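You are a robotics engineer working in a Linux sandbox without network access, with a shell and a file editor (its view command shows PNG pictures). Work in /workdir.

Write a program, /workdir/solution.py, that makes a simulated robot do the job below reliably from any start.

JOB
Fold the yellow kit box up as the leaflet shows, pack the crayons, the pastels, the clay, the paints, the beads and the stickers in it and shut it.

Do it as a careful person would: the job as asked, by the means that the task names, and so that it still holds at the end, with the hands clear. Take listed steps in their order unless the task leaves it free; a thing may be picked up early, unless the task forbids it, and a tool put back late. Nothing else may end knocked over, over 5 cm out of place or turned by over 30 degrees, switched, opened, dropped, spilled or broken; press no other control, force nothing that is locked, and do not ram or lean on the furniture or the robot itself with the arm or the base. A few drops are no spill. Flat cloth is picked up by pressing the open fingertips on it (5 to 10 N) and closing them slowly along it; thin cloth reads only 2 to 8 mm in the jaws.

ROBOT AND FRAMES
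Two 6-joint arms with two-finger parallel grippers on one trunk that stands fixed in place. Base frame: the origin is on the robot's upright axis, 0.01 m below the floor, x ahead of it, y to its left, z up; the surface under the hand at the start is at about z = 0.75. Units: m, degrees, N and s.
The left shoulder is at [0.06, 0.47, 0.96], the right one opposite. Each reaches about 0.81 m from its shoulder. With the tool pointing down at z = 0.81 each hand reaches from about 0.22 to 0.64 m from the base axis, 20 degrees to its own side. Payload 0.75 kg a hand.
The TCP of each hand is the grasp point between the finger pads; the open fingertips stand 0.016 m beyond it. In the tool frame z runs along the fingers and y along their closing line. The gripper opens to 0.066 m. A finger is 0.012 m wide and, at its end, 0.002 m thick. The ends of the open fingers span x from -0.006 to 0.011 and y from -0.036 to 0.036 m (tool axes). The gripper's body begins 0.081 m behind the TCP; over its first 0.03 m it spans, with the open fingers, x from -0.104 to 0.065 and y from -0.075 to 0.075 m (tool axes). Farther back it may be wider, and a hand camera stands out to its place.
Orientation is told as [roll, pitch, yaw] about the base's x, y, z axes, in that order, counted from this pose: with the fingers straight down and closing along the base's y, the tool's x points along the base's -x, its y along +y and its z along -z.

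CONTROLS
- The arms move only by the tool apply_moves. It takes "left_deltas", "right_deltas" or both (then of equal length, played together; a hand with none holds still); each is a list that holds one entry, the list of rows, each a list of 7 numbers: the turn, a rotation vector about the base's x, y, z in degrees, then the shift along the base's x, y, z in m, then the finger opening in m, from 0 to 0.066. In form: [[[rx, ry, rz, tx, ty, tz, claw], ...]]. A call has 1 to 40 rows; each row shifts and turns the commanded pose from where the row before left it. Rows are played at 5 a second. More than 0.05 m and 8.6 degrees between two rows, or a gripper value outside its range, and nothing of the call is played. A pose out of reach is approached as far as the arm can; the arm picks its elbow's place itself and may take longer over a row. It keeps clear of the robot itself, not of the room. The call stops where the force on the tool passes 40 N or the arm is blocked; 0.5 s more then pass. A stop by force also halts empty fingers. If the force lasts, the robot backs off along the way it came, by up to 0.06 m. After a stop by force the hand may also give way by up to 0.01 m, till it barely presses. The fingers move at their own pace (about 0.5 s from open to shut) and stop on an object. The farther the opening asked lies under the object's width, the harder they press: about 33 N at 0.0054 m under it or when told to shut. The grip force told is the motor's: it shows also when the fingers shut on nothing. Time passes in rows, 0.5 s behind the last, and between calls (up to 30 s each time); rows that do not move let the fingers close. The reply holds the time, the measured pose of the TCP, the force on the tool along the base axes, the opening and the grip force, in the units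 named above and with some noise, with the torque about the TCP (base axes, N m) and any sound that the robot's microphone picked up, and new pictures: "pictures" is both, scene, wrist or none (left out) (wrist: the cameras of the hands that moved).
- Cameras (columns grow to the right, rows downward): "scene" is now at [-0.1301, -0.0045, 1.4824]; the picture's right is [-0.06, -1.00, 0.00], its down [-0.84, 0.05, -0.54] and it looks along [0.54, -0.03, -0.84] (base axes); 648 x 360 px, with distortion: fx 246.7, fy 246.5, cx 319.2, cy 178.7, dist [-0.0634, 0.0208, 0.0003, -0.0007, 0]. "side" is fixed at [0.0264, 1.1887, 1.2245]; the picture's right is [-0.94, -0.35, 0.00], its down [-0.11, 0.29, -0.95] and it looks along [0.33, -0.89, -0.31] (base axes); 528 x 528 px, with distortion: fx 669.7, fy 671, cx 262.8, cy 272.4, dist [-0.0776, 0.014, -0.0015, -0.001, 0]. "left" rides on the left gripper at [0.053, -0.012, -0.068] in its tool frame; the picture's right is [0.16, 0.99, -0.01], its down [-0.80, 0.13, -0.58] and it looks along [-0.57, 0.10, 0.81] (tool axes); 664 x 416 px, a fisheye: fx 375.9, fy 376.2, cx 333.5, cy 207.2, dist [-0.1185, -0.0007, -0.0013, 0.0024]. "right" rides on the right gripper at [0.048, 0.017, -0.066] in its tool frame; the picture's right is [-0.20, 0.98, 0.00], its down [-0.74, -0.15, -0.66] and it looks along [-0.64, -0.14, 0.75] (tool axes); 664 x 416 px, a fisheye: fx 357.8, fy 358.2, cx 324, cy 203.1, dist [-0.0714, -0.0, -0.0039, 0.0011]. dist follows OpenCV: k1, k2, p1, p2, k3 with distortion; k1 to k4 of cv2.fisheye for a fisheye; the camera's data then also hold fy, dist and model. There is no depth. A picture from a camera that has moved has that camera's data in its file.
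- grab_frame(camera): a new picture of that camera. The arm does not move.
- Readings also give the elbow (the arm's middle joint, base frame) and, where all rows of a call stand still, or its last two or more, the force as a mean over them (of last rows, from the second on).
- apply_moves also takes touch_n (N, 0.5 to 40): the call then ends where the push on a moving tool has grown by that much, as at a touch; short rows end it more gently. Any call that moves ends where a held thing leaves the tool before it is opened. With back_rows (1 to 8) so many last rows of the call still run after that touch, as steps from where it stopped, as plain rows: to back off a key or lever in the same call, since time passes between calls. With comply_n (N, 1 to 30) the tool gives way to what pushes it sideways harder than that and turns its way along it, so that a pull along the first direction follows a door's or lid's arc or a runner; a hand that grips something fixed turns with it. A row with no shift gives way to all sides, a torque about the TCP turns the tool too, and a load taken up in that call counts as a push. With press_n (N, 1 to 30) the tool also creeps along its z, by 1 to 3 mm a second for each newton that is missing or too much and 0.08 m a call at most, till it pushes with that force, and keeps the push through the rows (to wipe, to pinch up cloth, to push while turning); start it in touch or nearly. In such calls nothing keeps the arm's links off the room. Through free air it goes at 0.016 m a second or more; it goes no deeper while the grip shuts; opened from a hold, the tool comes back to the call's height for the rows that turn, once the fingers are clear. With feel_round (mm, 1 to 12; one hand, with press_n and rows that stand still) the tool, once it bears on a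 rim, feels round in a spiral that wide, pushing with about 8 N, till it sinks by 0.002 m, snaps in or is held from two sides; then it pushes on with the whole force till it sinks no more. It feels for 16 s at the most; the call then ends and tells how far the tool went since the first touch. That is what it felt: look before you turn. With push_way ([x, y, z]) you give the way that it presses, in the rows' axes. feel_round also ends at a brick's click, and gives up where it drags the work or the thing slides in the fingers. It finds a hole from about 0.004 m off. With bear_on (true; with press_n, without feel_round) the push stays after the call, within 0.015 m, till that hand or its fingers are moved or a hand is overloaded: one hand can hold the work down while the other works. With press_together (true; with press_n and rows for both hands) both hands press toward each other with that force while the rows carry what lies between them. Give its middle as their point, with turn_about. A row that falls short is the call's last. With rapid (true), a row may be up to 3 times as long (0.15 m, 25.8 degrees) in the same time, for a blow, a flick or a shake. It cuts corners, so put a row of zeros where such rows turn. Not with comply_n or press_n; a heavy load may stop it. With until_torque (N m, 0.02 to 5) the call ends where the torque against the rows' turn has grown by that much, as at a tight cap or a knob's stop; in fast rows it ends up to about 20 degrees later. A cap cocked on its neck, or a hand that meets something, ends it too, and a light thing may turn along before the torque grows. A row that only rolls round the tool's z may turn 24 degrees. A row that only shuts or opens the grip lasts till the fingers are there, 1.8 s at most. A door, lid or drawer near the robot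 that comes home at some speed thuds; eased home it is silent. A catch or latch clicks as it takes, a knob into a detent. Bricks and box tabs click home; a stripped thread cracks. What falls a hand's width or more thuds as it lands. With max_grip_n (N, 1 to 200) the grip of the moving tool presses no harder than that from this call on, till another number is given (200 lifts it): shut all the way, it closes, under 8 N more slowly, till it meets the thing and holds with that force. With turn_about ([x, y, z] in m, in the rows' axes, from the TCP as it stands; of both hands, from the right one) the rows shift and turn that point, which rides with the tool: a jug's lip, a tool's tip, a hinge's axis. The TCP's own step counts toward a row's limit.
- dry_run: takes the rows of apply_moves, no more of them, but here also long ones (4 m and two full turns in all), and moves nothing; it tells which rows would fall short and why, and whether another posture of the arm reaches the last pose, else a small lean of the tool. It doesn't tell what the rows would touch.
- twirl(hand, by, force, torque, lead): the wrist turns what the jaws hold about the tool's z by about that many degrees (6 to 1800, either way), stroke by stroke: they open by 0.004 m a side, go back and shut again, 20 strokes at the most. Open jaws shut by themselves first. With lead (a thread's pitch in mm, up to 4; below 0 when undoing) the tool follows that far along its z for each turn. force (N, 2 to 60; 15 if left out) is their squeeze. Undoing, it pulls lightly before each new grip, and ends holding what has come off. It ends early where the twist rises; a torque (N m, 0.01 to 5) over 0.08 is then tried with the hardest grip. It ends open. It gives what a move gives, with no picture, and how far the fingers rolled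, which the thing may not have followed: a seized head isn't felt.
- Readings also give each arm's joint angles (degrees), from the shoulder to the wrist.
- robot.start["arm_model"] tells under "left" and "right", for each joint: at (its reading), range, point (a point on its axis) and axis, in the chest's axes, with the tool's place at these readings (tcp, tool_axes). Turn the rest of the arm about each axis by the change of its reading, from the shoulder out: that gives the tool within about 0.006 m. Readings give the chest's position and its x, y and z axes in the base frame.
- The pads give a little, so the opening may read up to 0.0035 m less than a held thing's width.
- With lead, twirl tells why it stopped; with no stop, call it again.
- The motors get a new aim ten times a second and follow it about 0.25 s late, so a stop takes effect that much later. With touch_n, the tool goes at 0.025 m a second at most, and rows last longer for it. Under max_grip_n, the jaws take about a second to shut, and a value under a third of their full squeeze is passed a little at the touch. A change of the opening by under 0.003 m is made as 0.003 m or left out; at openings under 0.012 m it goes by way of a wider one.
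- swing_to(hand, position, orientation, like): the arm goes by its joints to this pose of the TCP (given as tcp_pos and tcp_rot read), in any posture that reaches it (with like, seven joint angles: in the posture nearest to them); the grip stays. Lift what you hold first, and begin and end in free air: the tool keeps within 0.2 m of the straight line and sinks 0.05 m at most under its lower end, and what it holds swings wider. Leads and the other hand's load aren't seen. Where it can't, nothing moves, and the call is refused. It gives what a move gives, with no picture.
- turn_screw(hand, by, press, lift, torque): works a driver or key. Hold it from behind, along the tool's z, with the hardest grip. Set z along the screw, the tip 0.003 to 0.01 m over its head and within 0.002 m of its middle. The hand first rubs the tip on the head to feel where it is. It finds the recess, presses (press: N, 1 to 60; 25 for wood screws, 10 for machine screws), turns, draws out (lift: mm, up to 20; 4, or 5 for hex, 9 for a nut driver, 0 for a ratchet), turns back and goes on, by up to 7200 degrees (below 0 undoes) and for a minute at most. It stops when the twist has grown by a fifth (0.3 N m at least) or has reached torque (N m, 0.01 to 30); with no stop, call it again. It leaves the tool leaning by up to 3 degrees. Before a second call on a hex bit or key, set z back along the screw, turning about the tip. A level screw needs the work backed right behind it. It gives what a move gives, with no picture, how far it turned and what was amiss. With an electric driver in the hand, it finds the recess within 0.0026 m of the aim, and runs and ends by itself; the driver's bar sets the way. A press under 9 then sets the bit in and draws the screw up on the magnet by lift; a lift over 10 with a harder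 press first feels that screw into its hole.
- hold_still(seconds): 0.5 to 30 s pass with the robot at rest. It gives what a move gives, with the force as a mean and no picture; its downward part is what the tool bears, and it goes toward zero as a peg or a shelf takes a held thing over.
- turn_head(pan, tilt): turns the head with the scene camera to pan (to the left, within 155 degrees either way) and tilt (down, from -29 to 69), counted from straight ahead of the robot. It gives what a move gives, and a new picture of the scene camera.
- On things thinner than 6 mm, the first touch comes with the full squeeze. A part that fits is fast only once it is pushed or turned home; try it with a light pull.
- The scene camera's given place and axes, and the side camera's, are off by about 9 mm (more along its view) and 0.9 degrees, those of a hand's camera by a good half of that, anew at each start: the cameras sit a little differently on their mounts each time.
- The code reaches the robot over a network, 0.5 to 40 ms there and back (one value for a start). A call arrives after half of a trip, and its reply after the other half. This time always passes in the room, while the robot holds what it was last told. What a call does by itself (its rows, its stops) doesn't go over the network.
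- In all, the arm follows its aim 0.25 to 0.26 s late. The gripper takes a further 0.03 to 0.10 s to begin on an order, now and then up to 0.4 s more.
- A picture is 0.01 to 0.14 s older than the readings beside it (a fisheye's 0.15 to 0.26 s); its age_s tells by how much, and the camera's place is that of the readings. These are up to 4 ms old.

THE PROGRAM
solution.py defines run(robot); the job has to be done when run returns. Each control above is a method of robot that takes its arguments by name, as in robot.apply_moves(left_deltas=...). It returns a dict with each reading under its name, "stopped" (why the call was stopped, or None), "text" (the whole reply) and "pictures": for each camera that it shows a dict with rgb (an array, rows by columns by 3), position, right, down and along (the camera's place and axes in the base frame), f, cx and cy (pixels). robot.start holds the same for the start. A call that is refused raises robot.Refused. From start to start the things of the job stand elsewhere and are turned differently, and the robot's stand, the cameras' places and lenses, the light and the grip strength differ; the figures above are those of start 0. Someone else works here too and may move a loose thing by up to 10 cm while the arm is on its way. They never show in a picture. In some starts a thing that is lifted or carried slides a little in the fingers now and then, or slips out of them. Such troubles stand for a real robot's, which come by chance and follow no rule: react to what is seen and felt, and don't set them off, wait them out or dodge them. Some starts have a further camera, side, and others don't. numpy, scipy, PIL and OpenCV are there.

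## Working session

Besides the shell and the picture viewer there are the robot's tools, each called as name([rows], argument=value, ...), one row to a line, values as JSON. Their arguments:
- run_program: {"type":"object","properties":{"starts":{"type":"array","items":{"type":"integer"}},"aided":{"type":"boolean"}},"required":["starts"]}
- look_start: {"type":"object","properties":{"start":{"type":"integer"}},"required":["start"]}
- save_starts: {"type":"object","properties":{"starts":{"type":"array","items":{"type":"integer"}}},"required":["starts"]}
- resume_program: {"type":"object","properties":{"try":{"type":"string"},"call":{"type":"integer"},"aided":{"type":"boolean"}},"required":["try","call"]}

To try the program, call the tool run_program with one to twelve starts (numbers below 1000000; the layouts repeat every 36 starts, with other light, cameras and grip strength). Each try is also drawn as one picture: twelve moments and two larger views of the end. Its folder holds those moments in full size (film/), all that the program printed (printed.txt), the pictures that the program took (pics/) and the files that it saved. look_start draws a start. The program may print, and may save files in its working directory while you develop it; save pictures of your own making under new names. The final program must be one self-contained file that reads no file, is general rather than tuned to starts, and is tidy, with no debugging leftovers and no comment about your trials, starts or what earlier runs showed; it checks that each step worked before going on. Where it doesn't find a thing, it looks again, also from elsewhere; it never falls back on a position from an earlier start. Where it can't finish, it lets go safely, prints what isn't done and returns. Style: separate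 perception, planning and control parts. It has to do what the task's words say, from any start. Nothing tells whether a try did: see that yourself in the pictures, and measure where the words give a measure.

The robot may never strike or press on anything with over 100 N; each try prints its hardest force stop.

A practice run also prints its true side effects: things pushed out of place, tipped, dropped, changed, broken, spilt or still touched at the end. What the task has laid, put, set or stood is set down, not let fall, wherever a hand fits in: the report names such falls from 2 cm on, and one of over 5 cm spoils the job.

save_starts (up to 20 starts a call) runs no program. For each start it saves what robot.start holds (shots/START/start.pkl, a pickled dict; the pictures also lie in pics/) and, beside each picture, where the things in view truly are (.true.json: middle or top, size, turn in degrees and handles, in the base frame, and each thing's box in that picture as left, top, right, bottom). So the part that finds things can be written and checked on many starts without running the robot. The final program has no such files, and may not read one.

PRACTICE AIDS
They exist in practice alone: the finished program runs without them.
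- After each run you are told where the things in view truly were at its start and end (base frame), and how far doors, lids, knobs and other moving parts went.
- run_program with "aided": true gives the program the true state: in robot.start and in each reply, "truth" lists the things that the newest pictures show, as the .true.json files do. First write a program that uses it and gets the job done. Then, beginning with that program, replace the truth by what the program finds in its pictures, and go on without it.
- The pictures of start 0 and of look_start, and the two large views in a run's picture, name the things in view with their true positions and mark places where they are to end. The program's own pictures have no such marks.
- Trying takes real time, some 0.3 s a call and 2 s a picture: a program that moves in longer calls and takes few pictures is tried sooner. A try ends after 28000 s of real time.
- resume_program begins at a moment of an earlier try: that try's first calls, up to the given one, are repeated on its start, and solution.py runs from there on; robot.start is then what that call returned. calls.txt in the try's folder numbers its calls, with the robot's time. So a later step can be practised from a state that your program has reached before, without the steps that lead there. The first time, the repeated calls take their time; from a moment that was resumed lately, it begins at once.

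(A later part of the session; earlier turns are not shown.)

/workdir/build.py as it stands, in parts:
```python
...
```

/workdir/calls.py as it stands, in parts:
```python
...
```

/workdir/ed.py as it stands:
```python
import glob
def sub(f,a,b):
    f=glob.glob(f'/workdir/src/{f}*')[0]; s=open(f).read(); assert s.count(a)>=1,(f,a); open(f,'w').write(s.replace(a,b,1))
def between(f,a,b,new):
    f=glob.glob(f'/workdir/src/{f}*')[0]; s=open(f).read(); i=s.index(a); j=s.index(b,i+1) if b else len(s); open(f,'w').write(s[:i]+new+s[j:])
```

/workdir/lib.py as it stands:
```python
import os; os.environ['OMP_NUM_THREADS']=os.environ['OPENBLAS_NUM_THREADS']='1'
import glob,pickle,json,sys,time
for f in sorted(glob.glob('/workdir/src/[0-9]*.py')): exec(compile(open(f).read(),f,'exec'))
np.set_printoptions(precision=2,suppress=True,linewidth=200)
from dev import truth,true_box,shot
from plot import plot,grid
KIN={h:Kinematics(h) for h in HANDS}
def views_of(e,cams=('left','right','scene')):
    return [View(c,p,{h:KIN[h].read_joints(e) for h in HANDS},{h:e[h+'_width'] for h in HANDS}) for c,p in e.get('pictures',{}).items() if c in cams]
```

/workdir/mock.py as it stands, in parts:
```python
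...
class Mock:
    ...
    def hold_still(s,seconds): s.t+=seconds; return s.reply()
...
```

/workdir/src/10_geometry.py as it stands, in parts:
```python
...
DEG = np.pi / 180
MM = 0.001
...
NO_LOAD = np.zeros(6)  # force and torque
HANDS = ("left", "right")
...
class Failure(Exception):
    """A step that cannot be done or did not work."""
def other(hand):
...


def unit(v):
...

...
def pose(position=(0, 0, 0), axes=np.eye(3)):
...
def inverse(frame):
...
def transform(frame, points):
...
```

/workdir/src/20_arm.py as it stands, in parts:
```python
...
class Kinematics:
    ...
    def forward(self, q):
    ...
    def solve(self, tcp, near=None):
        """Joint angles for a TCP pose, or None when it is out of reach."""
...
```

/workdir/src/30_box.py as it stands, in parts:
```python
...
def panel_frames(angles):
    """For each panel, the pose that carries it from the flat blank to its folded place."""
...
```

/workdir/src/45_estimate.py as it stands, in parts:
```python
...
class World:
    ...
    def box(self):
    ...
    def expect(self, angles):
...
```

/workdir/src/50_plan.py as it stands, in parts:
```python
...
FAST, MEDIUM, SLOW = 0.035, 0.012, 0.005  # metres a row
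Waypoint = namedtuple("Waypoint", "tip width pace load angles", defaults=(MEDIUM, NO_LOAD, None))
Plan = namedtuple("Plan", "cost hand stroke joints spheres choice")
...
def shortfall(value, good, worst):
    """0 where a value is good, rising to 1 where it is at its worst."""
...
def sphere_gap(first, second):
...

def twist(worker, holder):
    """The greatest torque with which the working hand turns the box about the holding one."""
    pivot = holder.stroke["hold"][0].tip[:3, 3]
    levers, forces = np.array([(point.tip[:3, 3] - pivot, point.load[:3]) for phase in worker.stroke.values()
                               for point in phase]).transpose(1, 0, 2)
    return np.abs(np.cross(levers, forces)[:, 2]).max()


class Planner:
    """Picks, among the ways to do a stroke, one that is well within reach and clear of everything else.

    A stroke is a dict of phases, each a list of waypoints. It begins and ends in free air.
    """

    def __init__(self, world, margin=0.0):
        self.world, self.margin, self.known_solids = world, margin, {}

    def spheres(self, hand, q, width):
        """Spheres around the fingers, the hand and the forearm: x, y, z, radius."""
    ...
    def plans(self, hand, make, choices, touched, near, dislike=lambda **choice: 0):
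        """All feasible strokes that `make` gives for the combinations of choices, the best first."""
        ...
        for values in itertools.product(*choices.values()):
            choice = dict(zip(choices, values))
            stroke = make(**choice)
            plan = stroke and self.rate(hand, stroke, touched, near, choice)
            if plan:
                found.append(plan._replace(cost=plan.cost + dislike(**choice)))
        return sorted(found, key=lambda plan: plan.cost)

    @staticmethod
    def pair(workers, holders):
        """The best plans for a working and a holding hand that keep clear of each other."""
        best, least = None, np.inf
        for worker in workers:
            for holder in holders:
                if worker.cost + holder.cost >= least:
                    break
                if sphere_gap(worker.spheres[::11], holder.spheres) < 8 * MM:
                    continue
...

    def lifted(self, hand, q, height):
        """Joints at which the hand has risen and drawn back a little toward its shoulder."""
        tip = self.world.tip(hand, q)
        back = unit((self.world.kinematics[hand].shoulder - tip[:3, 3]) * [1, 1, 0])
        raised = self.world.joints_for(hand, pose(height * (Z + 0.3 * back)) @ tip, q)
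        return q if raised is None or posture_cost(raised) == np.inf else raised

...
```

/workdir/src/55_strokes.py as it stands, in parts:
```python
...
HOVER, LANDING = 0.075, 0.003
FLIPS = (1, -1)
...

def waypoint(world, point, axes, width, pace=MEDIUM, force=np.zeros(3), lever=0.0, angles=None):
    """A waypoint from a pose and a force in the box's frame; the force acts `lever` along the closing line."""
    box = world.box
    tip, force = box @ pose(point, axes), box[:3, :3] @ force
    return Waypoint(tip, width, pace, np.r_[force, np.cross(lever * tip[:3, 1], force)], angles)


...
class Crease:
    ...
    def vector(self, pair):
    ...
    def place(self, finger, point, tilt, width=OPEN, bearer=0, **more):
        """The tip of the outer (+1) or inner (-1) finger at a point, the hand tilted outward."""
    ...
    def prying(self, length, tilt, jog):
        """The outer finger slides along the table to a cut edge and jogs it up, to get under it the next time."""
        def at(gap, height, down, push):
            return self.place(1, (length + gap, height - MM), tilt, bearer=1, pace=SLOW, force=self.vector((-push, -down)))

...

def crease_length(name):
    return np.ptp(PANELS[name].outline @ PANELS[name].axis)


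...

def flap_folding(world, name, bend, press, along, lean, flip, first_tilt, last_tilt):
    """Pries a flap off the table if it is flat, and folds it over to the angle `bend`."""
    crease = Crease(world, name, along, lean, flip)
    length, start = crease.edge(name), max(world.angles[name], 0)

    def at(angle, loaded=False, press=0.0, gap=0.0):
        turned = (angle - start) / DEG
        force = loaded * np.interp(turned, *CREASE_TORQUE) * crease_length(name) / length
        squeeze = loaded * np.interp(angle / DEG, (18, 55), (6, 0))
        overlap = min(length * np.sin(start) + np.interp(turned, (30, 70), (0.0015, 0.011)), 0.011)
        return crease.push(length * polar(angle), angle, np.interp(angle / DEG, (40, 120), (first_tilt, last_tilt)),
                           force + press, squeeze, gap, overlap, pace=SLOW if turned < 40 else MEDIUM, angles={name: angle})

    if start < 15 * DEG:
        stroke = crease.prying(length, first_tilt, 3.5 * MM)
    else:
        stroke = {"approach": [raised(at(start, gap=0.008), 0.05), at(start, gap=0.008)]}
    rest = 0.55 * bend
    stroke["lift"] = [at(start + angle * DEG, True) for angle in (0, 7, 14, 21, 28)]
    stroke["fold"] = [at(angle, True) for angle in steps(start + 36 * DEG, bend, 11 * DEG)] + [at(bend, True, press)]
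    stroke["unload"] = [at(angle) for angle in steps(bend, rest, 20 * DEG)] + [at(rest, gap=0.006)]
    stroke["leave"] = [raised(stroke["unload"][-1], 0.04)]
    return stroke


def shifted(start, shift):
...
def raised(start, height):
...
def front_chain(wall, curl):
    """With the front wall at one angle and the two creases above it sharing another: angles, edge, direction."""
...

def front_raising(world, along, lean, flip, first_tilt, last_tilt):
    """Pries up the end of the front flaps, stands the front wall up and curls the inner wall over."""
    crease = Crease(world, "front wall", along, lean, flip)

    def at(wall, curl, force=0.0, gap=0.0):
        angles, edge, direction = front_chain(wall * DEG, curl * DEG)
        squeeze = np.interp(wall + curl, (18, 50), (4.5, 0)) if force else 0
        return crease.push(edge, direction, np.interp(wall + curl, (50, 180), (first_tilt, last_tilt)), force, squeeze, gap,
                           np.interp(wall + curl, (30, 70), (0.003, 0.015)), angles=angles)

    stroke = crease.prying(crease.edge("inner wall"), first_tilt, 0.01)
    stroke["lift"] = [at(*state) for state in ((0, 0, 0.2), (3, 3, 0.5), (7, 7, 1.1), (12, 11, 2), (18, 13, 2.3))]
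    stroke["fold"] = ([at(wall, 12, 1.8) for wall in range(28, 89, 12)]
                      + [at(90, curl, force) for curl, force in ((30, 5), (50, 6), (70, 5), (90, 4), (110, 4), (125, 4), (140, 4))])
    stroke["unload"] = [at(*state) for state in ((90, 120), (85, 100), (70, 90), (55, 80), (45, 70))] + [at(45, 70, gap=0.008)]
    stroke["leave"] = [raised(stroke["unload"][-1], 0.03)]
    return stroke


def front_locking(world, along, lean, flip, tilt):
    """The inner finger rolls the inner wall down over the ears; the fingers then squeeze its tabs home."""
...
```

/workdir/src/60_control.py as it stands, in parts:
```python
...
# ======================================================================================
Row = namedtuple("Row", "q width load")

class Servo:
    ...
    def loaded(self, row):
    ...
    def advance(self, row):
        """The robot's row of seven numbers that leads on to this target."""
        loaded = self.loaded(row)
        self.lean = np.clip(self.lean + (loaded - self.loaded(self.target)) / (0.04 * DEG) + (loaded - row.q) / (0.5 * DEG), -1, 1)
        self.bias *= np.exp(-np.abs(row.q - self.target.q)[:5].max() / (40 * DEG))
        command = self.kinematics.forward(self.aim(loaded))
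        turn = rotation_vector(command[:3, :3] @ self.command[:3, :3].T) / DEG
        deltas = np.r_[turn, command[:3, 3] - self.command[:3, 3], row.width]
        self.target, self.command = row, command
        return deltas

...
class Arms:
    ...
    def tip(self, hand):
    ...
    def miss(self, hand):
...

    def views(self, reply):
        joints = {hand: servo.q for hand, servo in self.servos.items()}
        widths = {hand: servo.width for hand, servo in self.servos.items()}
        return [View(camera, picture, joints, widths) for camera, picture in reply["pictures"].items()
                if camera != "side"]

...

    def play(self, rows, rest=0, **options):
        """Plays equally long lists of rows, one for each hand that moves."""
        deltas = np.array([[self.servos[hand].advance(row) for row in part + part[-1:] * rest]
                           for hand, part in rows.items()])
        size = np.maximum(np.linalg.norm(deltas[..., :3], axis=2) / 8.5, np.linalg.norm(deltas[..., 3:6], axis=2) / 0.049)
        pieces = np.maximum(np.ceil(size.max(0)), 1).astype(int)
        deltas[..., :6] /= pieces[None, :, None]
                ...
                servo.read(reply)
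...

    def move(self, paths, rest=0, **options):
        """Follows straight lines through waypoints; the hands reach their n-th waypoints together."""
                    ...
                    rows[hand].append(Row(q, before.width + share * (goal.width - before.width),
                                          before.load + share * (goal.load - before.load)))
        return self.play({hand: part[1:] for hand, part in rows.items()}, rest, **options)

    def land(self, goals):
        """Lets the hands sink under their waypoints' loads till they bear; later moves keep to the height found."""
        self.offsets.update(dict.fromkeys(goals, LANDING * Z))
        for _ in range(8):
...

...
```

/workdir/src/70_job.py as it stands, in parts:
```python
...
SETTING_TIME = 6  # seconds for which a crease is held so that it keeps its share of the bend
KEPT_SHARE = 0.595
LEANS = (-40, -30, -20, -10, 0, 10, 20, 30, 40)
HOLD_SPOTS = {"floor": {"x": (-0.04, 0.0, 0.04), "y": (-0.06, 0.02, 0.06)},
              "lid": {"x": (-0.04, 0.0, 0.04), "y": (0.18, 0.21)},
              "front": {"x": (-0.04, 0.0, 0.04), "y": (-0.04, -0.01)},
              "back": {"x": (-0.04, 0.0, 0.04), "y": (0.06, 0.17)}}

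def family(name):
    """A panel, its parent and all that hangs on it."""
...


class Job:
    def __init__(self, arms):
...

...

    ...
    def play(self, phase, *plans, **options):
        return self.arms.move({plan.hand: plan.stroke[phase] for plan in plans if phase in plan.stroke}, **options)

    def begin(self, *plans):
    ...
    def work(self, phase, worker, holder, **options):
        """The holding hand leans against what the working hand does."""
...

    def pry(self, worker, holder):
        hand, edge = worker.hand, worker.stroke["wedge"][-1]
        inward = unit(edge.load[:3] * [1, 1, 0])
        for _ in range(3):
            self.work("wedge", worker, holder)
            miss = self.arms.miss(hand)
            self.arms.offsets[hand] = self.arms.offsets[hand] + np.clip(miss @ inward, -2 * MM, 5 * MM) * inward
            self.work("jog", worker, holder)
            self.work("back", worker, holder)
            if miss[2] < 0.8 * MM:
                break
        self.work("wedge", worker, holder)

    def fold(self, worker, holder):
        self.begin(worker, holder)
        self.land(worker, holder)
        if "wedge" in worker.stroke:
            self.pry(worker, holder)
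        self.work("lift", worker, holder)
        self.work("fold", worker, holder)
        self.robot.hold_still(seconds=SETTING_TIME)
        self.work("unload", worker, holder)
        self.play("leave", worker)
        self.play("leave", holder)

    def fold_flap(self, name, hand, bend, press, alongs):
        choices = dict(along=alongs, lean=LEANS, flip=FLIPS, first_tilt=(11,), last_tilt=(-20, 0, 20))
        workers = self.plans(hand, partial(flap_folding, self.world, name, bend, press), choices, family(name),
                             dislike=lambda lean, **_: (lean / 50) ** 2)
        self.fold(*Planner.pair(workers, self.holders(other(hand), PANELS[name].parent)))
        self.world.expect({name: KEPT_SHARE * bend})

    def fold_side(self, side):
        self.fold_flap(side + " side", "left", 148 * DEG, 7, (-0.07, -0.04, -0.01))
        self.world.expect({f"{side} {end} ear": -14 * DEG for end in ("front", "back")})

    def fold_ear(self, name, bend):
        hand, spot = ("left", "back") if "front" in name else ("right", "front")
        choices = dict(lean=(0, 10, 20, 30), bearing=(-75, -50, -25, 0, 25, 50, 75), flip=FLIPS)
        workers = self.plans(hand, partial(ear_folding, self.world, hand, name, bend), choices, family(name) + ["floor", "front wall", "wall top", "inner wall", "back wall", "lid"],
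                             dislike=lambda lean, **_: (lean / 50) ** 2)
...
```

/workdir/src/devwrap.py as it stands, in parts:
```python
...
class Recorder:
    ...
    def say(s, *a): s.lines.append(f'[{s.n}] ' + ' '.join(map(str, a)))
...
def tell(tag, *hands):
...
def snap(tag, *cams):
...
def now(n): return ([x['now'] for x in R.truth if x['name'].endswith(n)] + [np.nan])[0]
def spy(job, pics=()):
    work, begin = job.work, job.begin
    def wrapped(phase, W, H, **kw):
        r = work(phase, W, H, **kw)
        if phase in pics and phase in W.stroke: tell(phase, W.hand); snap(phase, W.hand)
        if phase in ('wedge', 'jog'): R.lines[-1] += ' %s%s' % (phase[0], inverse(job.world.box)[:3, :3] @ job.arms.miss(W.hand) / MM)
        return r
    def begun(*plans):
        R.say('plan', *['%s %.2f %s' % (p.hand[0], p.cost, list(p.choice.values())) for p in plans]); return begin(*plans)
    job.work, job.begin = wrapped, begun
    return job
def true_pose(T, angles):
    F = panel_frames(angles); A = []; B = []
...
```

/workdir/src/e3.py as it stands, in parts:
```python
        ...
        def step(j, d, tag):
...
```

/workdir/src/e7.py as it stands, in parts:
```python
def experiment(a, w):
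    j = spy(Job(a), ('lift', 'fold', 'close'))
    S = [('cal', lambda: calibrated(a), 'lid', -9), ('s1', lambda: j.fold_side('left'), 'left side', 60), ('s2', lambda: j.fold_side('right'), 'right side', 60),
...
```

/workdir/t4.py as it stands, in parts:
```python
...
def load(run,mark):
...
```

```bash
cd /workdir && cat src/10_geometry.py | sed -n 1,101p | grep -n "^def \|^class \|^[A-Z_a-z, ]* = " ; python3 - <<'EOF'
from ed import *
sub('50','Waypoint = namedtuple("Waypoint", "tip width pace load angles", defaults=(MEDIUM, NO_LOAD, None))','Waypoint = namedtuple("Waypoint", "tip width pace load angles heading", defaults=(MEDIUM, NO_LOAD, None, None))')
between('50','def twist(','class Planner','''def strain(world, worker, holder):
    """How nearly the working hand turns or tips the box under the holding one."""
    hold = holder.stroke["hold"][0]
    levers, forces = np.array([(point.tip[:3, 3] - hold.tip[:3, 3], point.load[:3]) for phase in worker.stroke.values()
                               for point in phase]).transpose(1, 0, 2)
    forces[:, 2] = np.maximum(forces[:, 2], 0)
    torques = np.cross(levers, forces)
    bearing = transform(inverse(world.box), hold.tip[:3, 3] + np.cross(Z, torques) / (forces[:, 2:] + hold.load[2]))
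    return (np.abs(torques[:, 2]).max() / 0.8) ** 2 + shortfall(np.abs(bearing[:, 0]).max(), 0.05, 0.11)


''')
between('50','    @staticmethod\n    def pair','    def lifted','''    def pair(self, workers, holders, least=np.inf):
        """The cost and the plans of the best working and holding hand that keep clear of each other, or None."""
        best = None
        for worker in workers:
            for holder in holders:
                if worker.cost + holder.cost >= least:
                    break
                if sphere_gap(worker.spheres[::11], holder.spheres) < 8 * MM:
                    continue
                gap = sphere_gap(worker.spheres, holder.spheres)
                cost = worker.cost + holder.cost + 3 * shortfall(gap, 35 * MM, 8 * MM) + strain(self.world, worker, holder)
                if gap > 8 * MM and cost < least:
                    best, least = (cost, worker, holder), cost
        return best

''')
sub('60','Row = namedtuple("Row", "q width load")','Row = namedtuple("Row", "q width load heading", defaults=(None,))')
sub('60','''        self.lean = np.clip(self.lean + (loaded - self.loaded(self.target)) / (0.04 * DEG) + (loaded - row.q) / (0.5 * DEG), -1, 1)
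''','''        if row.heading is None:
            change = (loaded - self.loaded(self.target)) / (0.04 * DEG) + (loaded - row.q) / (0.5 * DEG)
        else:
            change = 0.25 * np.sign(self.kinematics.solve(pose(MM * row.heading) @ self.kinematics.forward(row.q), row.q) - row.q)
        self.lean = np.clip(self.lean + change, -1, 1)
''')
sub('60','before.load + share * (goal.load - before.load)))','before.load + share * (goal.load - before.load), goal.heading))')
between('55','        def at(gap, height, down, push):','def crease_length','''        def at(gap, height, down, push, **more):
            return self.place(1, (length + gap, height - MM), tilt, bearer=1, pace=SLOW, force=self.vector((-push, -down)), **more)

        heading = self.world.box[:3, :3] @ self.vector((-0.4, 1))
        return {"approach": [raised(at(0.007, 0, 0, 0), height) for height in (HOVER, 0.008)],
                "land": [at(0.007, 0, 5, 0)],
                "wedge": [at(0.003, 0, 5, 4)] + [at(0, 0, down, 7, heading=heading) for down in np.linspace(5, 0.5, 11)],
                "jog": [at(0, 0, 0, 5), at(0, jog, -1, 5), at(0, jog, -1, 5)],
                "back": [at(0, jog, 0, 1.5), at(0.004, jog, 0, 0), at(0.004, jog, 0, 0), at(0.004, 0, 0, 0), at(0.004, 0, 5, 0)]}


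''')
between('70','HOLD_SPOTS','def family','''HOLD_SPOTS = {"floor": {"x": (-0.04, 0.0, 0.04), "y": (-0.06, -0.02, 0.02, 0.06)},
              "lid": {"x": (-0.04, 0.0, 0.04), "y": (0.18, 0.21)},
              "front": {"x": (-0.04, 0.0, 0.04), "y": (-0.04, -0.01)},
              "back": {"x": (-0.04, 0.0, 0.04), "y": (0.06, 0.17)}}
Step = namedtuple("Step", "hands make choices touched spot")


''')
between('70','class Job:','    def play(','''def side_step(side):
    name = side + " side"
    choices = dict(along=(-0.07, -0.04, -0.01, 0.01, 0.04, 0.07), lean=LEANS, flip=FLIPS, last_tilt=(0, 20))
    return Step(HANDS, lambda world, hand, **choice: flap_folding(world, name, 148 * DEG, 7, **choice), choices, family(name), "floor")


def ear_step(name, bend):
    hand, spot = ("left", "back") if "front" in name else ("right", "front")
    choices = dict(lean=(0, 10, 20, 30), bearing=(-75, -50, -25, 0, 25, 50, 75), flip=FLIPS)
    touched = family(name) + ["floor", "front wall", "wall top", "inner wall", "back wall", "lid"]
    return Step([hand], partial(ear_folding, name=name, bend=bend), choices, touched, spot)


def front_step():
    choices = dict(along=(-0.025, 0, 0.025), lean=LEANS, flip=FLIPS, last_tilt=(0, 20))
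    return Step(["left"], lambda world, hand, **choice: front_raising(world, **choice), choices, family("front wall"), "floor")


def lock_step():
    choices = dict(along=(0,), lean=LEANS, flip=FLIPS, tilt=(-10, 0, 10))
    touched = family("front wall") + ["left front ear", "right front ear"]
    return Step(["left"], lambda world, hand, **choice: front_locking(world, **choice), choices, touched, "floor")


class Job:
    def __init__(self, arms):
        self.arms, self.world, self.robot = arms, arms.world, arms.robot

    def choose(self, step):
        planner, best = Planner(self.world), (np.inf,)
        flat = [name for name, frame in panel_frames(self.world.angles).items() if frame[2, 2] > 0.99]
        holds = dict(HOLD_SPOTS[step.spot], lean=(15, 28, 38), bearing=(-50, -25, 0, 25, 50), spin=(0, 180))
        for hand in step.hands:
            workers = planner.plans(hand, partial(step.make, self.world, hand), step.choices, step.touched,
                                    self.arms.servos[hand].q, lambda lean, **_: (lean / 50) ** 2)
            if workers:
                holders = planner.plans(other(hand), partial(holding, self.world, other(hand)), holds, flat,
                                        self.arms.servos[other(hand)].q, lambda lean, **_: (lean / 70) ** 2)
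                best = planner.pair(workers, holders, best[0]) or best
        if best[0] == np.inf:
            raise Failure("there is no room for both hands")
        return best[1:]

''')
between('70','    def pry(',None,'''    def pry(self, worker, holder):
        hand, edge = worker.hand, worker.stroke["wedge"][-1]
        inward = unit(edge.load[:3] * [1, 1, 0])
        self.work("wedge", worker, holder)
        self.work("jog", worker, holder)
        self.arms.offsets[hand] = self.arms.offsets[hand] + np.clip(self.arms.miss(hand) @ inward, -5 * MM, 5 * MM) * inward
        self.work("back", worker, holder)
        self.work("wedge", worker, holder)

    def fold(self, step):
        worker, holder = self.choose(step)
        self.begin(worker, holder)
        self.land(worker, holder)
        if "wedge" in worker.stroke:
            self.pry(worker, holder)
        self.work("lift", worker, holder)
        self.work("fold", worker, holder)
        self.robot.hold_still(seconds=SETTING_TIME)
        self.work("unload", worker, holder)
        self.play("leave", worker)
        self.play("leave", holder)

    def fold_side(self, side):
        self.fold(side_step(side))
        self.world.expect({side + " side": 87 * DEG, **{f"{side} {end} ear": -14 * DEG for end in ("front", "back")}})

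    def fold_ear(self, name, bend):
        self.fold(ear_step(name, bend))
        self.world.expect({name: KEPT_SHARE * bend})

    def raise_front(self):
        self.fold(front_step())
        self.world.expect(front_chain(52 * DEG, 83 * DEG)[0])

    def lock_front(self):
        worker, holder = self.choose(lock_step())
        self.begin(worker, holder)
        self.land(holder)
        self.work("fold", worker, holder)
        self.work("close", worker, holder, max_grip_n=25)
        self.arms.move({"left": [worker.stroke["squeeze"][0]._replace(width=0)]}, rest=8)
        self.play("leave", worker)
        self.play("leave", holder)
        self.world.expect({**front_chain(np.pi / 2, np.pi)[0], **{f"{side} {part}": np.pi / 2 for side in HANDS for part in ("side", "front ear")}})


''')
sub('55','def flap_folding(world, name, bend, press, along, lean, flip, first_tilt, last_tilt):','def flap_folding(world, name, bend, press, along, lean, flip, last_tilt, first_tilt=11):')
sub('55','def front_raising(world, along, lean, flip, first_tilt, last_tilt):','def front_raising(world, along, lean, flip, last_tilt, first_tilt=12):')
EOF
python3 build.py e7.py && (time python3 mock.py 2) 2>&1 | tail -5; grep plan /tmp/mock/say.txt | cut -c1-90
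```

```text
15:DEG = np.pi / 180
16:MM = 0.001
17:X, Y, Z = np.eye(3)
18:NO_LOAD = np.zeros(6)  # force and torque
19:HANDS = ("left", "right")
20:Solid = namedtuple("Solid", "pose size")
23:class Failure(Exception):
27:def other(hand):
31:def unit(v):
32:    v = np.asarray(v, float)
36:def polar(angle):
40:def wrap(angle):
44:def rotation(vector):
48:def rotation_vector(matrix):
52:def pose(position=(0, 0, 0), axes=np.eye(3)):
53:    result = np.eye(4)
58:def small_pose(twist):
63:def inverse(frame):
67:def transform(frame, points):
71:def turn_about(point, axis, angle):
72:    axes = rotation(np.asarray(axis) * angle)
76:def blend(start, end, share):
77:    turn = rotation_vector(end[:3, :3] @ start[:3, :3].T)
81:def separation(start, end):
87:def corners(solid):
91:def level_pose(x, y, z, yaw):
95:def within(outline, points, margin=0.0):
97:    inwards = np.cross(Z, unit(np.roll(outline, -1, 0) - outline))
 time 65 calls 17 pics 16

real	0m5.587s
user	0m5.497s
sys	0m0.084s
```

```bash
cd /workdir && tail -8 /tmp/mock/say.txt
```

```text
                                     ~~^^^^^^^^^^^^^^^^^^^^^^^^^^^^^^^^
  File "solution.py", line 985, in at
    return self.place(1, (length + gap, height - MM), tilt, bearer=1, pace=SLOW, force=self.vector((-push, -down)), **more)
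           ~~~~~~~~~~^^^^^^^^^^^^^^^^^^^^^^^^^^^^^^^^^^^^^^^^^^^^^^^^^^^^^^^^^^^^^^^^^^^^^^^^^^^^^^^^^^^^^^^^^^^^^^^^^^^^^^
  File "solution.py", line 970, in place
    return waypoint(self.world, middle + tip_lift(axes) * Z, axes, width, lever=bearer * self.flip * width / 2, **more)
TypeError: waypoint() got an unexpected keyword argument 'heading'
```

```bash
cd /workdir && python3 - <<'EOF'
from ed import *
sub('55','lever=0.0, angles=None):','lever=0.0, angles=None, heading=None):')
sub('55','np.cross(lever * tip[:3, 1], force)], angles)','np.cross(lever * tip[:3, 1], force)], angles, heading)')
EOF
python3 build.py e7.py && (time python3 mock.py 2) 2>&1 | tail -5; grep plan /tmp/mock/say.txt | cut -c1-90
```

```text
ok time 250 calls 110 pics 39

real	0m23.382s
user	0m23.282s
sys	0m0.104s
[33] plan l 0.52 [-0.07, -20, 1, 20] r 0.81 [0.04, -0.02, 38, 0, 0] w[29.9 18.6  1.4] j[18
[55] plan r 0.27 [0.04, 20, -1, 20] l 0.29 [0.0, -0.02, 28, -50, 180] w[-47.   17.6  13.5]
[77] plan l 0.14 [0, -75, 1] r 0.07 [0.0, 0.17, 15, 25, 180]
[93] plan l 0.08 [0, -75, -1] r 0.05 [0.0, 0.17, 15, 25, 180]
[109] plan l 0.10 [0, 0, 1, 20] r 0.43 [0.0, 0.06, 38, 25, 180] w[ 6.4 23.1  7. ] j[ 2.6 1
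[131] plan l 0.01 [0, 0, 1, 10] r 0.35 [0.0, 0.06, 28, 25, 180]
```

run_program(starts=[9,2], aided=true)

```text
start 9: the program ran to its end; ended at 99 s after 43 calls; force stops 1, the hardest at 40 N; side effects: the hand isn't clear of kit box; picture: runs/030_start9/film.png
truly, at the start (base frame, m): yellow kit box middle [0.421, 0.06, 0.745], turned -173.0 degrees; crayons middle [0.346, -0.393, 0.752], turned -129.0 degrees; yellow kit box inside top [0.421, 0.058, 0.746], turned -173.0 degrees; pastels middle [0.629, -0.228, 0.753], turned -126.0 degrees; clay middle [0.633, -0.349, 0.754], turned -35.0 degrees; paints middle [0.657, 0.436, 0.753], turned -178.0 degrees; beads middle [0.622, 0.316, 0.754], turned -177.0 degrees; stickers middle [0.562, 0.41, 0.751], turned 159.0 degrees; yellow kit box right front ear middle [0.286, 0.161, 0.745], turned to -0.0 degrees (shut 90.0, open 0.0); yellow kit box front wall middle [0.407, 0.176, 0.745], turned to -0.0 degrees (shut 90.0, open 0.0); yellow kit box wall top middle [0.403, 0.204, 0.745], turned to -0.0 degrees (shut 90.0, open 0.0); yellow kit box right side middle [0.3, 0.045, 0.745], turned to 0.0 degrees (shut 90.0, open 0.0); yellow kit box inner wall middle [0.4, 0.232, 0.745], turned to 0.0 degrees (shut 90.0, open 0.0); yellow kit box left front ear middle [0.527, 0.191, 0.745], turned to -0.0 degrees (shut 90.0, open 0.0); yellow kit box right back ear middle [0.315, -0.071, 0.745], turned to 0.0 degrees (shut 90.0, open 0.0); yellow kit box left side middle [0.542, 0.075, 0.745], turned to 0.0 degrees (shut 90.0, open 0.0)
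truly, at the end (base frame, m): yellow kit box middle [0.418, 0.062, 0.745], turned -171.0 degrees; crayons middle [0.346, -0.393, 0.752], turned -129.0 degrees; yellow kit box inside top [0.419, 0.06, 0.747], turned -171.0 degrees; pastels middle [0.629, -0.228, 0.753], turned -126.0 degrees; clay middle [0.633, -0.349, 0.754], turned -35.0 degrees; paints middle [0.657, 0.436, 0.753], turned -178.0 degrees; beads middle [0.622, 0.316, 0.754], turned -177.0 degrees; stickers middle [0.562, 0.41, 0.751], turned 159.0 degrees; yellow kit box left front ear middle [0.52, 0.197, 0.745], turned to 0.0 degrees (shut 90.0, open 0.0); yellow kit box left side middle [0.538, 0.081, 0.745], turned to 0.4 degrees (shut 90.0, open 0.0); yellow kit box right side middle [0.298, 0.043, 0.745], turned to 0.0 degrees (shut 90.0, open 0.0); yellow kit box front wall middle [0.4, 0.177, 0.745], turned to 0.0 degrees (shut 90.0, open 0.0); yellow kit box back wall middle [0.436, -0.054, 0.745], turned to -0.0 degrees (shut 90.0, open 0.0); yellow kit box right front ear middle [0.28, 0.159, 0.745], turned to 0.0 degrees (shut 90.0, open 0.0); yellow kit box wall top middle [0.396, 0.205, 0.745], turned to -0.0 degrees (shut 90.0, open 0.0); yellow kit box right back ear middle [0.316, -0.072, 0.745], turned to 0.0 degrees (shut 90.0, open 0.0)
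truly, parts that move: yellow kit box right front ear turns from 90 (shut) to 0 (open) degrees: -0 at the start, -0 to -0 on the way, 0 at the end; yellow kit box front wall turns from 90 (shut) to 0 (open) degrees: -0 at the start, -0 to -0 on the way, 0 at the end; yellow kit box wall top turns from 90 (shut) to 0 (open) degrees: -0 at the start, -0 to -0 on the way, -0 at the end; yellow kit box right side turns from 90 (shut) to 0 (open) degrees: 0 at the start, 0 to 0 on the way, 0 at the end; yellow kit box inner wall turns from 90 (shut) to 0 (open) degrees: 0 at the start, 0 to 0 on the way, 0 at the end; yellow kit box left front ear turns from 90 (shut) to 0 (open) degrees: -0 at the start, -0 to -0 on the way, 0 at the end; yellow kit box right back ear turns from 90 (shut) to 0 (open) degrees: 0 at the start, 0 to 0 on the way, 0 at the end; yellow kit box left side turns from 90 (shut) to 0 (open) degrees: 0 at the start, 0 to 1.2 on the way, 0.4 at the end

start 2: the program ran to its end; ended at 111 s after 53 calls; force stops 0; side effects: none; picture: runs/030_start2/film.png
truly, at the start (base frame, m): yellow kit box middle [0.41, 0.113, 0.738], turned -176.0 degrees; crayons middle [0.263, 0.439, 0.745], turned -94.0 degrees; yellow kit box inside top [0.41, 0.112, 0.739], turned -176.0 degrees; pastels middle [0.6, -0.34, 0.746], turned 26.0 degrees; clay middle [0.386, -0.341, 0.747], turned -25.0 degrees; paints middle [0.466, -0.4, 0.746], turned 159.0 degrees; beads middle [0.695, 0.271, 0.748], turned 13.0 degrees; stickers middle [0.306, 0.334, 0.744], turned 11.0 degrees; yellow kit box front wall middle [0.401, 0.23, 0.738], turned to -0.0 degrees (shut 90.0, open 0.0); yellow kit box wall top middle [0.399, 0.258, 0.738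], turned to -0.0 degrees (shut 90.0, open 0.0); yellow kit box inner wall middle [0.397, 0.286, 0.738], turned to 0.0 degrees (shut 90.0, open 0.0); yellow kit box right front ear middle [0.28, 0.221, 0.738], turned to -0.0 degrees (shut 90.0, open 0.0); yellow kit box right lid wing middle [0.316, -0.126, 0.738], turned to 0.0 degrees (shut 90.0, open 0.0); yellow kit box right side middle [0.288, 0.104, 0.738], turned to 0.0 degrees (shut 90.0, open 0.0); yellow kit box lid middle [0.427, -0.114, 0.738], turned to 0.0 degrees (shut 90.0, open 0.0); yellow kit box left front ear middle [0.522, 0.239, 0.738], turned to -0.0 degrees (shut 90.0, open 0.0)
truly, at the end (base frame, m): yellow kit box middle [0.406, 0.114, 0.738], turned -174.0 degrees; crayons middle [0.263, 0.439, 0.745], turned -94.0 degrees; yellow kit box inside top [0.406, 0.112, 0.74], turned -174.0 degrees; pastels middle [0.6, -0.34, 0.746], turned 26.0 degrees; clay middle [0.386, -0.341, 0.747], turned -25.0 degrees; paints middle [0.466, -0.4, 0.746], turned 159.0 degrees; beads middle [0.695, 0.271, 0.748], turned 13.0 degrees; stickers middle [0.306, 0.334, 0.744], turned 11.0 degrees; yellow kit box left side middle [0.527, 0.127, 0.74], turned to 4.3 degrees (shut 90.0, open 0.0); yellow kit box right side middle [0.285, 0.101, 0.738], turned to 0.0 degrees (shut 90.0, open 0.0); yellow kit box left front ear middle [0.514, 0.244, 0.74], turned to 0.0 degrees (shut 90.0, open 0.0); yellow kit box back wall middle [0.419, -0.002, 0.738], turned to -0.0 degrees (shut 90.0, open 0.0); yellow kit box right back ear middle [0.298, -0.015, 0.738], turned to 0.0 degrees (shut 90.0, open 0.0); yellow kit box front wall middle [0.394, 0.23, 0.738], turned to 0.0 degrees (shut 90.0, open 0.0); yellow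 kit box wall top middle [0.391, 0.258, 0.738], turned to 0.0 degrees (shut 90.0, open 0.0); yellow kit box inner wall middle [0.388, 0.286, 0.738], turned to 0.0 degrees (shut 90.0, open 0.0)
truly, parts that move: yellow kit box front wall turns from 90 (shut) to 0 (open) degrees: -0 at the start, -0 to -0 on the way, 0 at the end; yellow kit box wall top turns from 90 (shut) to 0 (open) degrees: -0 at the start, -0 to -0 on the way, 0 at the end; yellow kit box inner wall turns from 90 (shut) to 0 (open) degrees: 0 at the start, 0 to 0 on the way, 0 at the end; yellow kit box right front ear turns from 90 (shut) to 0 (open) degrees: -0 at the start, -0 to -0 on the way, 0 at the end; yellow kit box right lid wing turns from 90 (shut) to 0 (open) degrees: 0 at the start, 0 to 0 on the way, 0 at the end; yellow kit box right side turns from 90 (shut) to 0 (open) degrees: 0 at the start, 0 to 0 on the way, 0 at the end; yellow kit box lid turns from 90 (shut) to 0 (open) degrees: 0 at the start, 0 to 0 on the way, 0 at the end; yellow kit box left front ear turns from 90 (shut) to 0 (open) degrees: -0 at the start, -0 to -0 on the way, 0 at the end
```

```bash
cd /workdir && for s in 9 2; do tail -n +5 runs/030_start$s/say.txt; done
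```

```text
[33] == mark cal t 75.6
[33] plan l 0.51 [-0.07, -20, 1, 20] r 0.43 [0.04, -0.02, 28, 25, 180] w[ 3.7 -5.7  1.7] j[ 3.2 -4.8 -1.1]
[43]    ! ['stops so far: 1, the hardest at 40 N', 'stopped in row 11 (right hand): the force on the tool passed its limit at 40 N (the readings are from after the stop); the commanded pose is now the measured one']
[43] )
    ~~~~~~~~^^^^^^^^^^^^^^^^
  File "solution.py", line 1427, in pry
    self.work("wedge", worker, holder)
    ~~~~~~~~~^^^^^^^^^^^^^^^^^^^^^^^^^
  File "solution.py", line 1535, in wrapped
    r = work(phase, W, H, **kw)
  File "solution.py", line 1418, in work
    return self.arms.move({worker.hand: path, holder.hand: bracing}, **options)
           ~~~~~~~~~~~~~~^^^^^^^^^^^^^^^^^^^^^^^^^^^^^^^^^^^^^^^^^^^^^^^^^^^^^^
  File "solution.py", line 1232, in move
    return self.play({hand: part[1:] for hand, part in rows.items()}, rest, **options)
           ~~~~~~~~~^^^^^^^^^^^^^^^^^^^^^^^^^^^^^^^^^^^^^^^^^^^^^^^^^^^^^^^^^^^^^^^^^^
  File "solution.py", line 1212, in play
    raise Failure(reply["stopped"])
<run_path>.Failure: stopped in row 11 (right hand): the force on the tool passed its limit at 40 N (the readings are from after the stop); the commanded pose is now the measured one

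[33] == mark cal t 71.1
[33] plan l 0.51 [-0.04, -20, 1, 20] r 0.58 [0.04, 0.02, 28, 25, 180] w[ 3.8 -4.3  1. ] j[ 3.8 -4.3 -2.1] w[ 2.5 -4.6  1.1]
[43] lift l at [-77.  -18.7  30.3] miss [27.8 21.3 -0.6] push [-0.1 -1.   1.2] F [-12   9  -5] w 66
[44] lift TRUE ([0.405, 0.113, 0.738], -174.0, 0) ls=4.3
[45] fold l at [ -3.7 -33.9  25.4] miss [ 25.7   6.1 -11.6] push [ 0.4 -0.5  0.8] F [-1  1  3] w 66
[46] fold TRUE ([0.405, 0.113, 0.738], -174.0, 0) ls=4.3
[52] s1 TRUE ([0.406, 0.114, 0.738], -174.0, 0) ls=4.3
[52] == mark s1 t 110.8
[53] end TRUE ([0.406, 0.114, 0.738], -174.0, 0) ls=4.3
```

```bash
cd /workdir && python3 calls.py 030_start2 36 43; python3 - <<'EOF'
from lib import *
for r in ('030_start2','030_start9','028_start9'):
    L=pickle.load(open(f'runs/{r}/log.pkl','rb'))['log']
    print([(e['n'],np.round(e['right_wrist_force']).astype(int).tolist()) for e in L[36:47] if 'time_s' in e])
EOF
```

```text
36 l t 84.3 f+ [-151.7  -41.3    3.1] f- [-87.7 -41.1  15.7] miss [ 1.4 -1.2 -2.1] w 65.2 g 0
36 r t 84.3 f+ [ 8.4 26.1  5.5] f- [73.9 17.6  5.7] miss [ 1.2  1.9 -2.7] w 66.0 g 0
37 l t 85.3 f+ [-151.8  -41.2    3. ] f- [-88.4 -41.1  15.4] miss [ 1.  -1.2 -0.2] w 64.6 g 0
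37 r t 85.3 f+ [ 8.4 26.2  5.4] f- [73.8 17.6  5.5] miss [ 1.1  1.9 -0.1] w 66.0 g 0
38 l t 86.0 f+ [-151.8  -41.2    2.9] f- [-88.4 -41.1  15.5] miss [ 1.  -1.2 -0.2] w 64.6 g 0
38 r t 86.0 f+ [ 8.7 26.2  5.2] f- [74.2 17.9  5.4] miss [ 1.4  2.1 -0.2] w 66.0 g 0
39 l t 89.0 f+ [-142.6  -43.9    3.4] f- [-78.  -44.7  16.9] miss [ 3.8 -4.3  1. ] w 66.0 g 1
39 r t 89.0 f+ [10.8 26.7  5.1] f- [76.2 19.5  5.2] miss [ 3.5  3.1 -0.3] w 65.8 g 0
40 l t 90.1 f+ [-142.6  -44.1    3.7] f- [-78.1 -44.5  17.4] miss [ 3.8 -4.3 -2.1] w 66.0 g 0
40 r t 90.1 f+ [10.8 26.5  5.1] f- [76.1 19.3  5.2] miss [ 3.5  2.9 -0.3] w 65.8 g 0
41 l t 91.7 f+ [-146.1  -41.8    3.2] f- [-82.4 -41.4  15.9] miss [ 0.1 -1.6  0.4] w 65.0 g 0
41 r t 91.7 f+ [10.6 26.3  4.9] f- [76.  19.   5.1] miss [ 3.3  2.7 -0.5] w 65.8 g 0
42 l t 94.6 f+ [-140.2  -44.2    3.5] f- [-75.5 -45.1  17. ] miss [ 2.5 -4.6  1.1] w 66.1 g 0
42 r t 94.6 f+ [12.1 26.7  5.1] f- [76.7 19.9  5.4] miss [ 4.4  3.3 -0.2] w 65.0 g 0
43 l t 96.8 f+ [-109.1  -16.6   23. ] f- [-44.9 -20.8  37.6] miss [27.8 21.3 -0.6] w 66.0 g 0
43 r t 96.8 f+ [12.  26.4  5.1] f- [76.6 19.7  5.5] miss [ 4.3  3.1 -0.2] w 65.0 g 0
[(36, [5, 8, 13]), (37, [3, 1, 14]), (38, [3, 5, 22]), (39, [-9, -4, 29]), (40, [0, 6, 27]), (41, [9, 12, 23]), (42, [-11, -6, 28]), (43, [-1, 5, 25]), (45, [-6, -1, 28])]
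[(36, [-1, -1, 4]), (37, [1, 1, 13]), (38, [-2, -3, 16]), (39, [1, 1, 25]), (40, [-11, -9, 27]), (41, [-5, -1, 26]), (42, [1, 0, 26]), (43, [4, 6, 0])]
[(36, [-2, -4, 4]), (37, [0, -2, 13]), (38, [-4, -6, 15]), (39, [1, 0, 22]), (40, [-9, -6, 29]), (41, [-3, -1, 25]), (42, [7, 8, 24]), (43, [-10, -6, 26]), (44, [0, 4, 27]), (46, [-2, 0, 32])]
```

```bash
cd /workdir && python3 - <<'EOF'
from ed import *
between('55','        heading = self.world.box','def crease_length','''        heading = self.world.box[:3, :3] @ self.vector((-0.4, 1))
        return {"approach": [raised(at(0.007, 0, 0, 0), height) for height in (HOVER, 0.008)],
                "land": [at(0.007, 0, 5, 0)],
                "wedge": [at(0.003, 0, 5, 3)] + [at(0, 0, down, 6, heading=heading) for down in np.linspace(5, 1, 10)],
                "jog": [at(0, jog, -0.5, 6, heading=heading)],
                "back": [at(0, jog, 0, 1.5), at(0.007, jog, 0, 0), at(0.007, jog, 0, 0), at(0.006, 0, 0, 0), at(0.006, 0, 5, 0)]}


''')
sub('60','''    def views(self''','''    def lower_finger(self, hand):
        tip, width = self.tip(hand), self.servos[hand].width
        return tip[:3, 3] - np.sign(tip[2, 1]) * tip[:3, 1] * width / 2

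    def views(self''')
between('70','    def land(','    def fold_side','''    def hold_down(self, worker, holder):
        """The holding hand presses the box down and leans against the push that is to come."""
        pushes = [point.load * [1, 1, 0, 0, 0, 0] for phase in worker.stroke.values() for point in phase]
        hold = holder.stroke["hold"][0]
        self.arms.land({plan.hand: plan.stroke["land"][0] for plan in (worker, holder) if "land" in plan.stroke})
        self.arms.move({holder.hand: [hold, hold._replace(load=hold.load - 0.5 * max(pushes, key=np.linalg.norm))]})

    def pry(self, worker):
        """Gets the outer finger under a flat flap's edge and lifts it; tells whether the flap came along."""
        arms, hand, jog = self.arms, worker.hand, worker.stroke["jog"][0]
        inward, table = unit(jog.load[:3] * [1, 1, 0]), arms.lower_finger(hand)[2]
        wanted = jog.tip[2, 3] - worker.stroke["land"][0].tip[2, 3]
        self.play("wedge", worker)
        for _ in range(4):
            arms.move({hand: [jog]}, rest=1)
            rise = arms.lower_finger(hand)[2] - table
            R.say('rise %.1f in %.1f' % (rise / MM, arms.miss(hand) @ inward / MM))
            if rise > 0.65 * wanted:
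                break
            jog = shifted(jog, (wanted - rise) * Z)
        arms.offsets[hand] = arms.offsets[hand] + np.clip(arms.miss(hand) @ inward, -5 * MM, 5 * MM) * inward
        self.play("back", worker)
        self.play("wedge", worker)
        self.play("lift", worker)
        return arms.miss(hand) @ inward < 12 * MM

    def fold(self, step):
        worker, holder = self.choose(step)
        self.begin(worker, holder)
        self.hold_down(worker, holder)
        if "wedge" in worker.stroke:
            for _ in range(4):
                if self.pry(worker):
                    break
                self.arms.move({worker.hand: [raised(worker.stroke["lift"][-1], 0.005), raised(worker.stroke["land"][0], 0.02)]})
                self.arms.land({worker.hand: worker.stroke["land"][0]})
        else:
            self.play("lift", worker)
        self.play("fold", worker)
        self.robot.hold_still(seconds=SETTING_TIME)
        self.play("unload", worker)
        self.play("leave", worker)
        self.play("leave", holder)

''')
sub('70','''        self.land(holder)
        self.work("fold", worker, holder)
        self.work("close", worker, holder, max_grip_n=25)''','''        self.hold_down(worker, holder)
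        self.play("fold", worker)
        self.play("close", worker, max_grip_n=25)''')
sub('60','self.offsets.update(dict.fromkeys(goals, LANDING * Z))','self.offsets.update({hand: self.offsets[hand] * [1, 1, 0] + LANDING * Z for hand in goals})')
between('devwrap','def spy(','def true_pose','''def spy(job, pics=()):
    play, begin = job.play, job.begin
    def wrapped(phase, W, *more, **kw):
        r = play(phase, W, *more, **kw)
        if phase in pics and phase in W.stroke: tell(phase, W.hand); snap(phase, W.hand)
        return r
    def begun(*plans):
        R.say('plan', *['%s %.2f %s' % (p.hand[0], p.cost, list(p.choice.values())) for p in plans]); return begin(*plans)
    job.play, job.begin = wrapped, begun
    return job
''')
sub('70','''        return self.arms.move({plan.hand: plan.stroke[phase] for plan in plans if phase in plan.stroke}, **options)''','''        paths = {plan.hand: plan.stroke[phase] for plan in plans if phase in plan.stroke}
        return paths and self.arms.move(paths, **options)''')
sub('e7',"('lift', 'fold', 'close')","('back', 'lift', 'fold', 'close')")
EOF
python3 build.py e7.py && (time python3 mock.py 2) 2>&1 | tail -5
```

```text
ok time 381 calls 179 pics 60

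real	0m22.403s
user	0m22.314s
sys	0m0.100s
```

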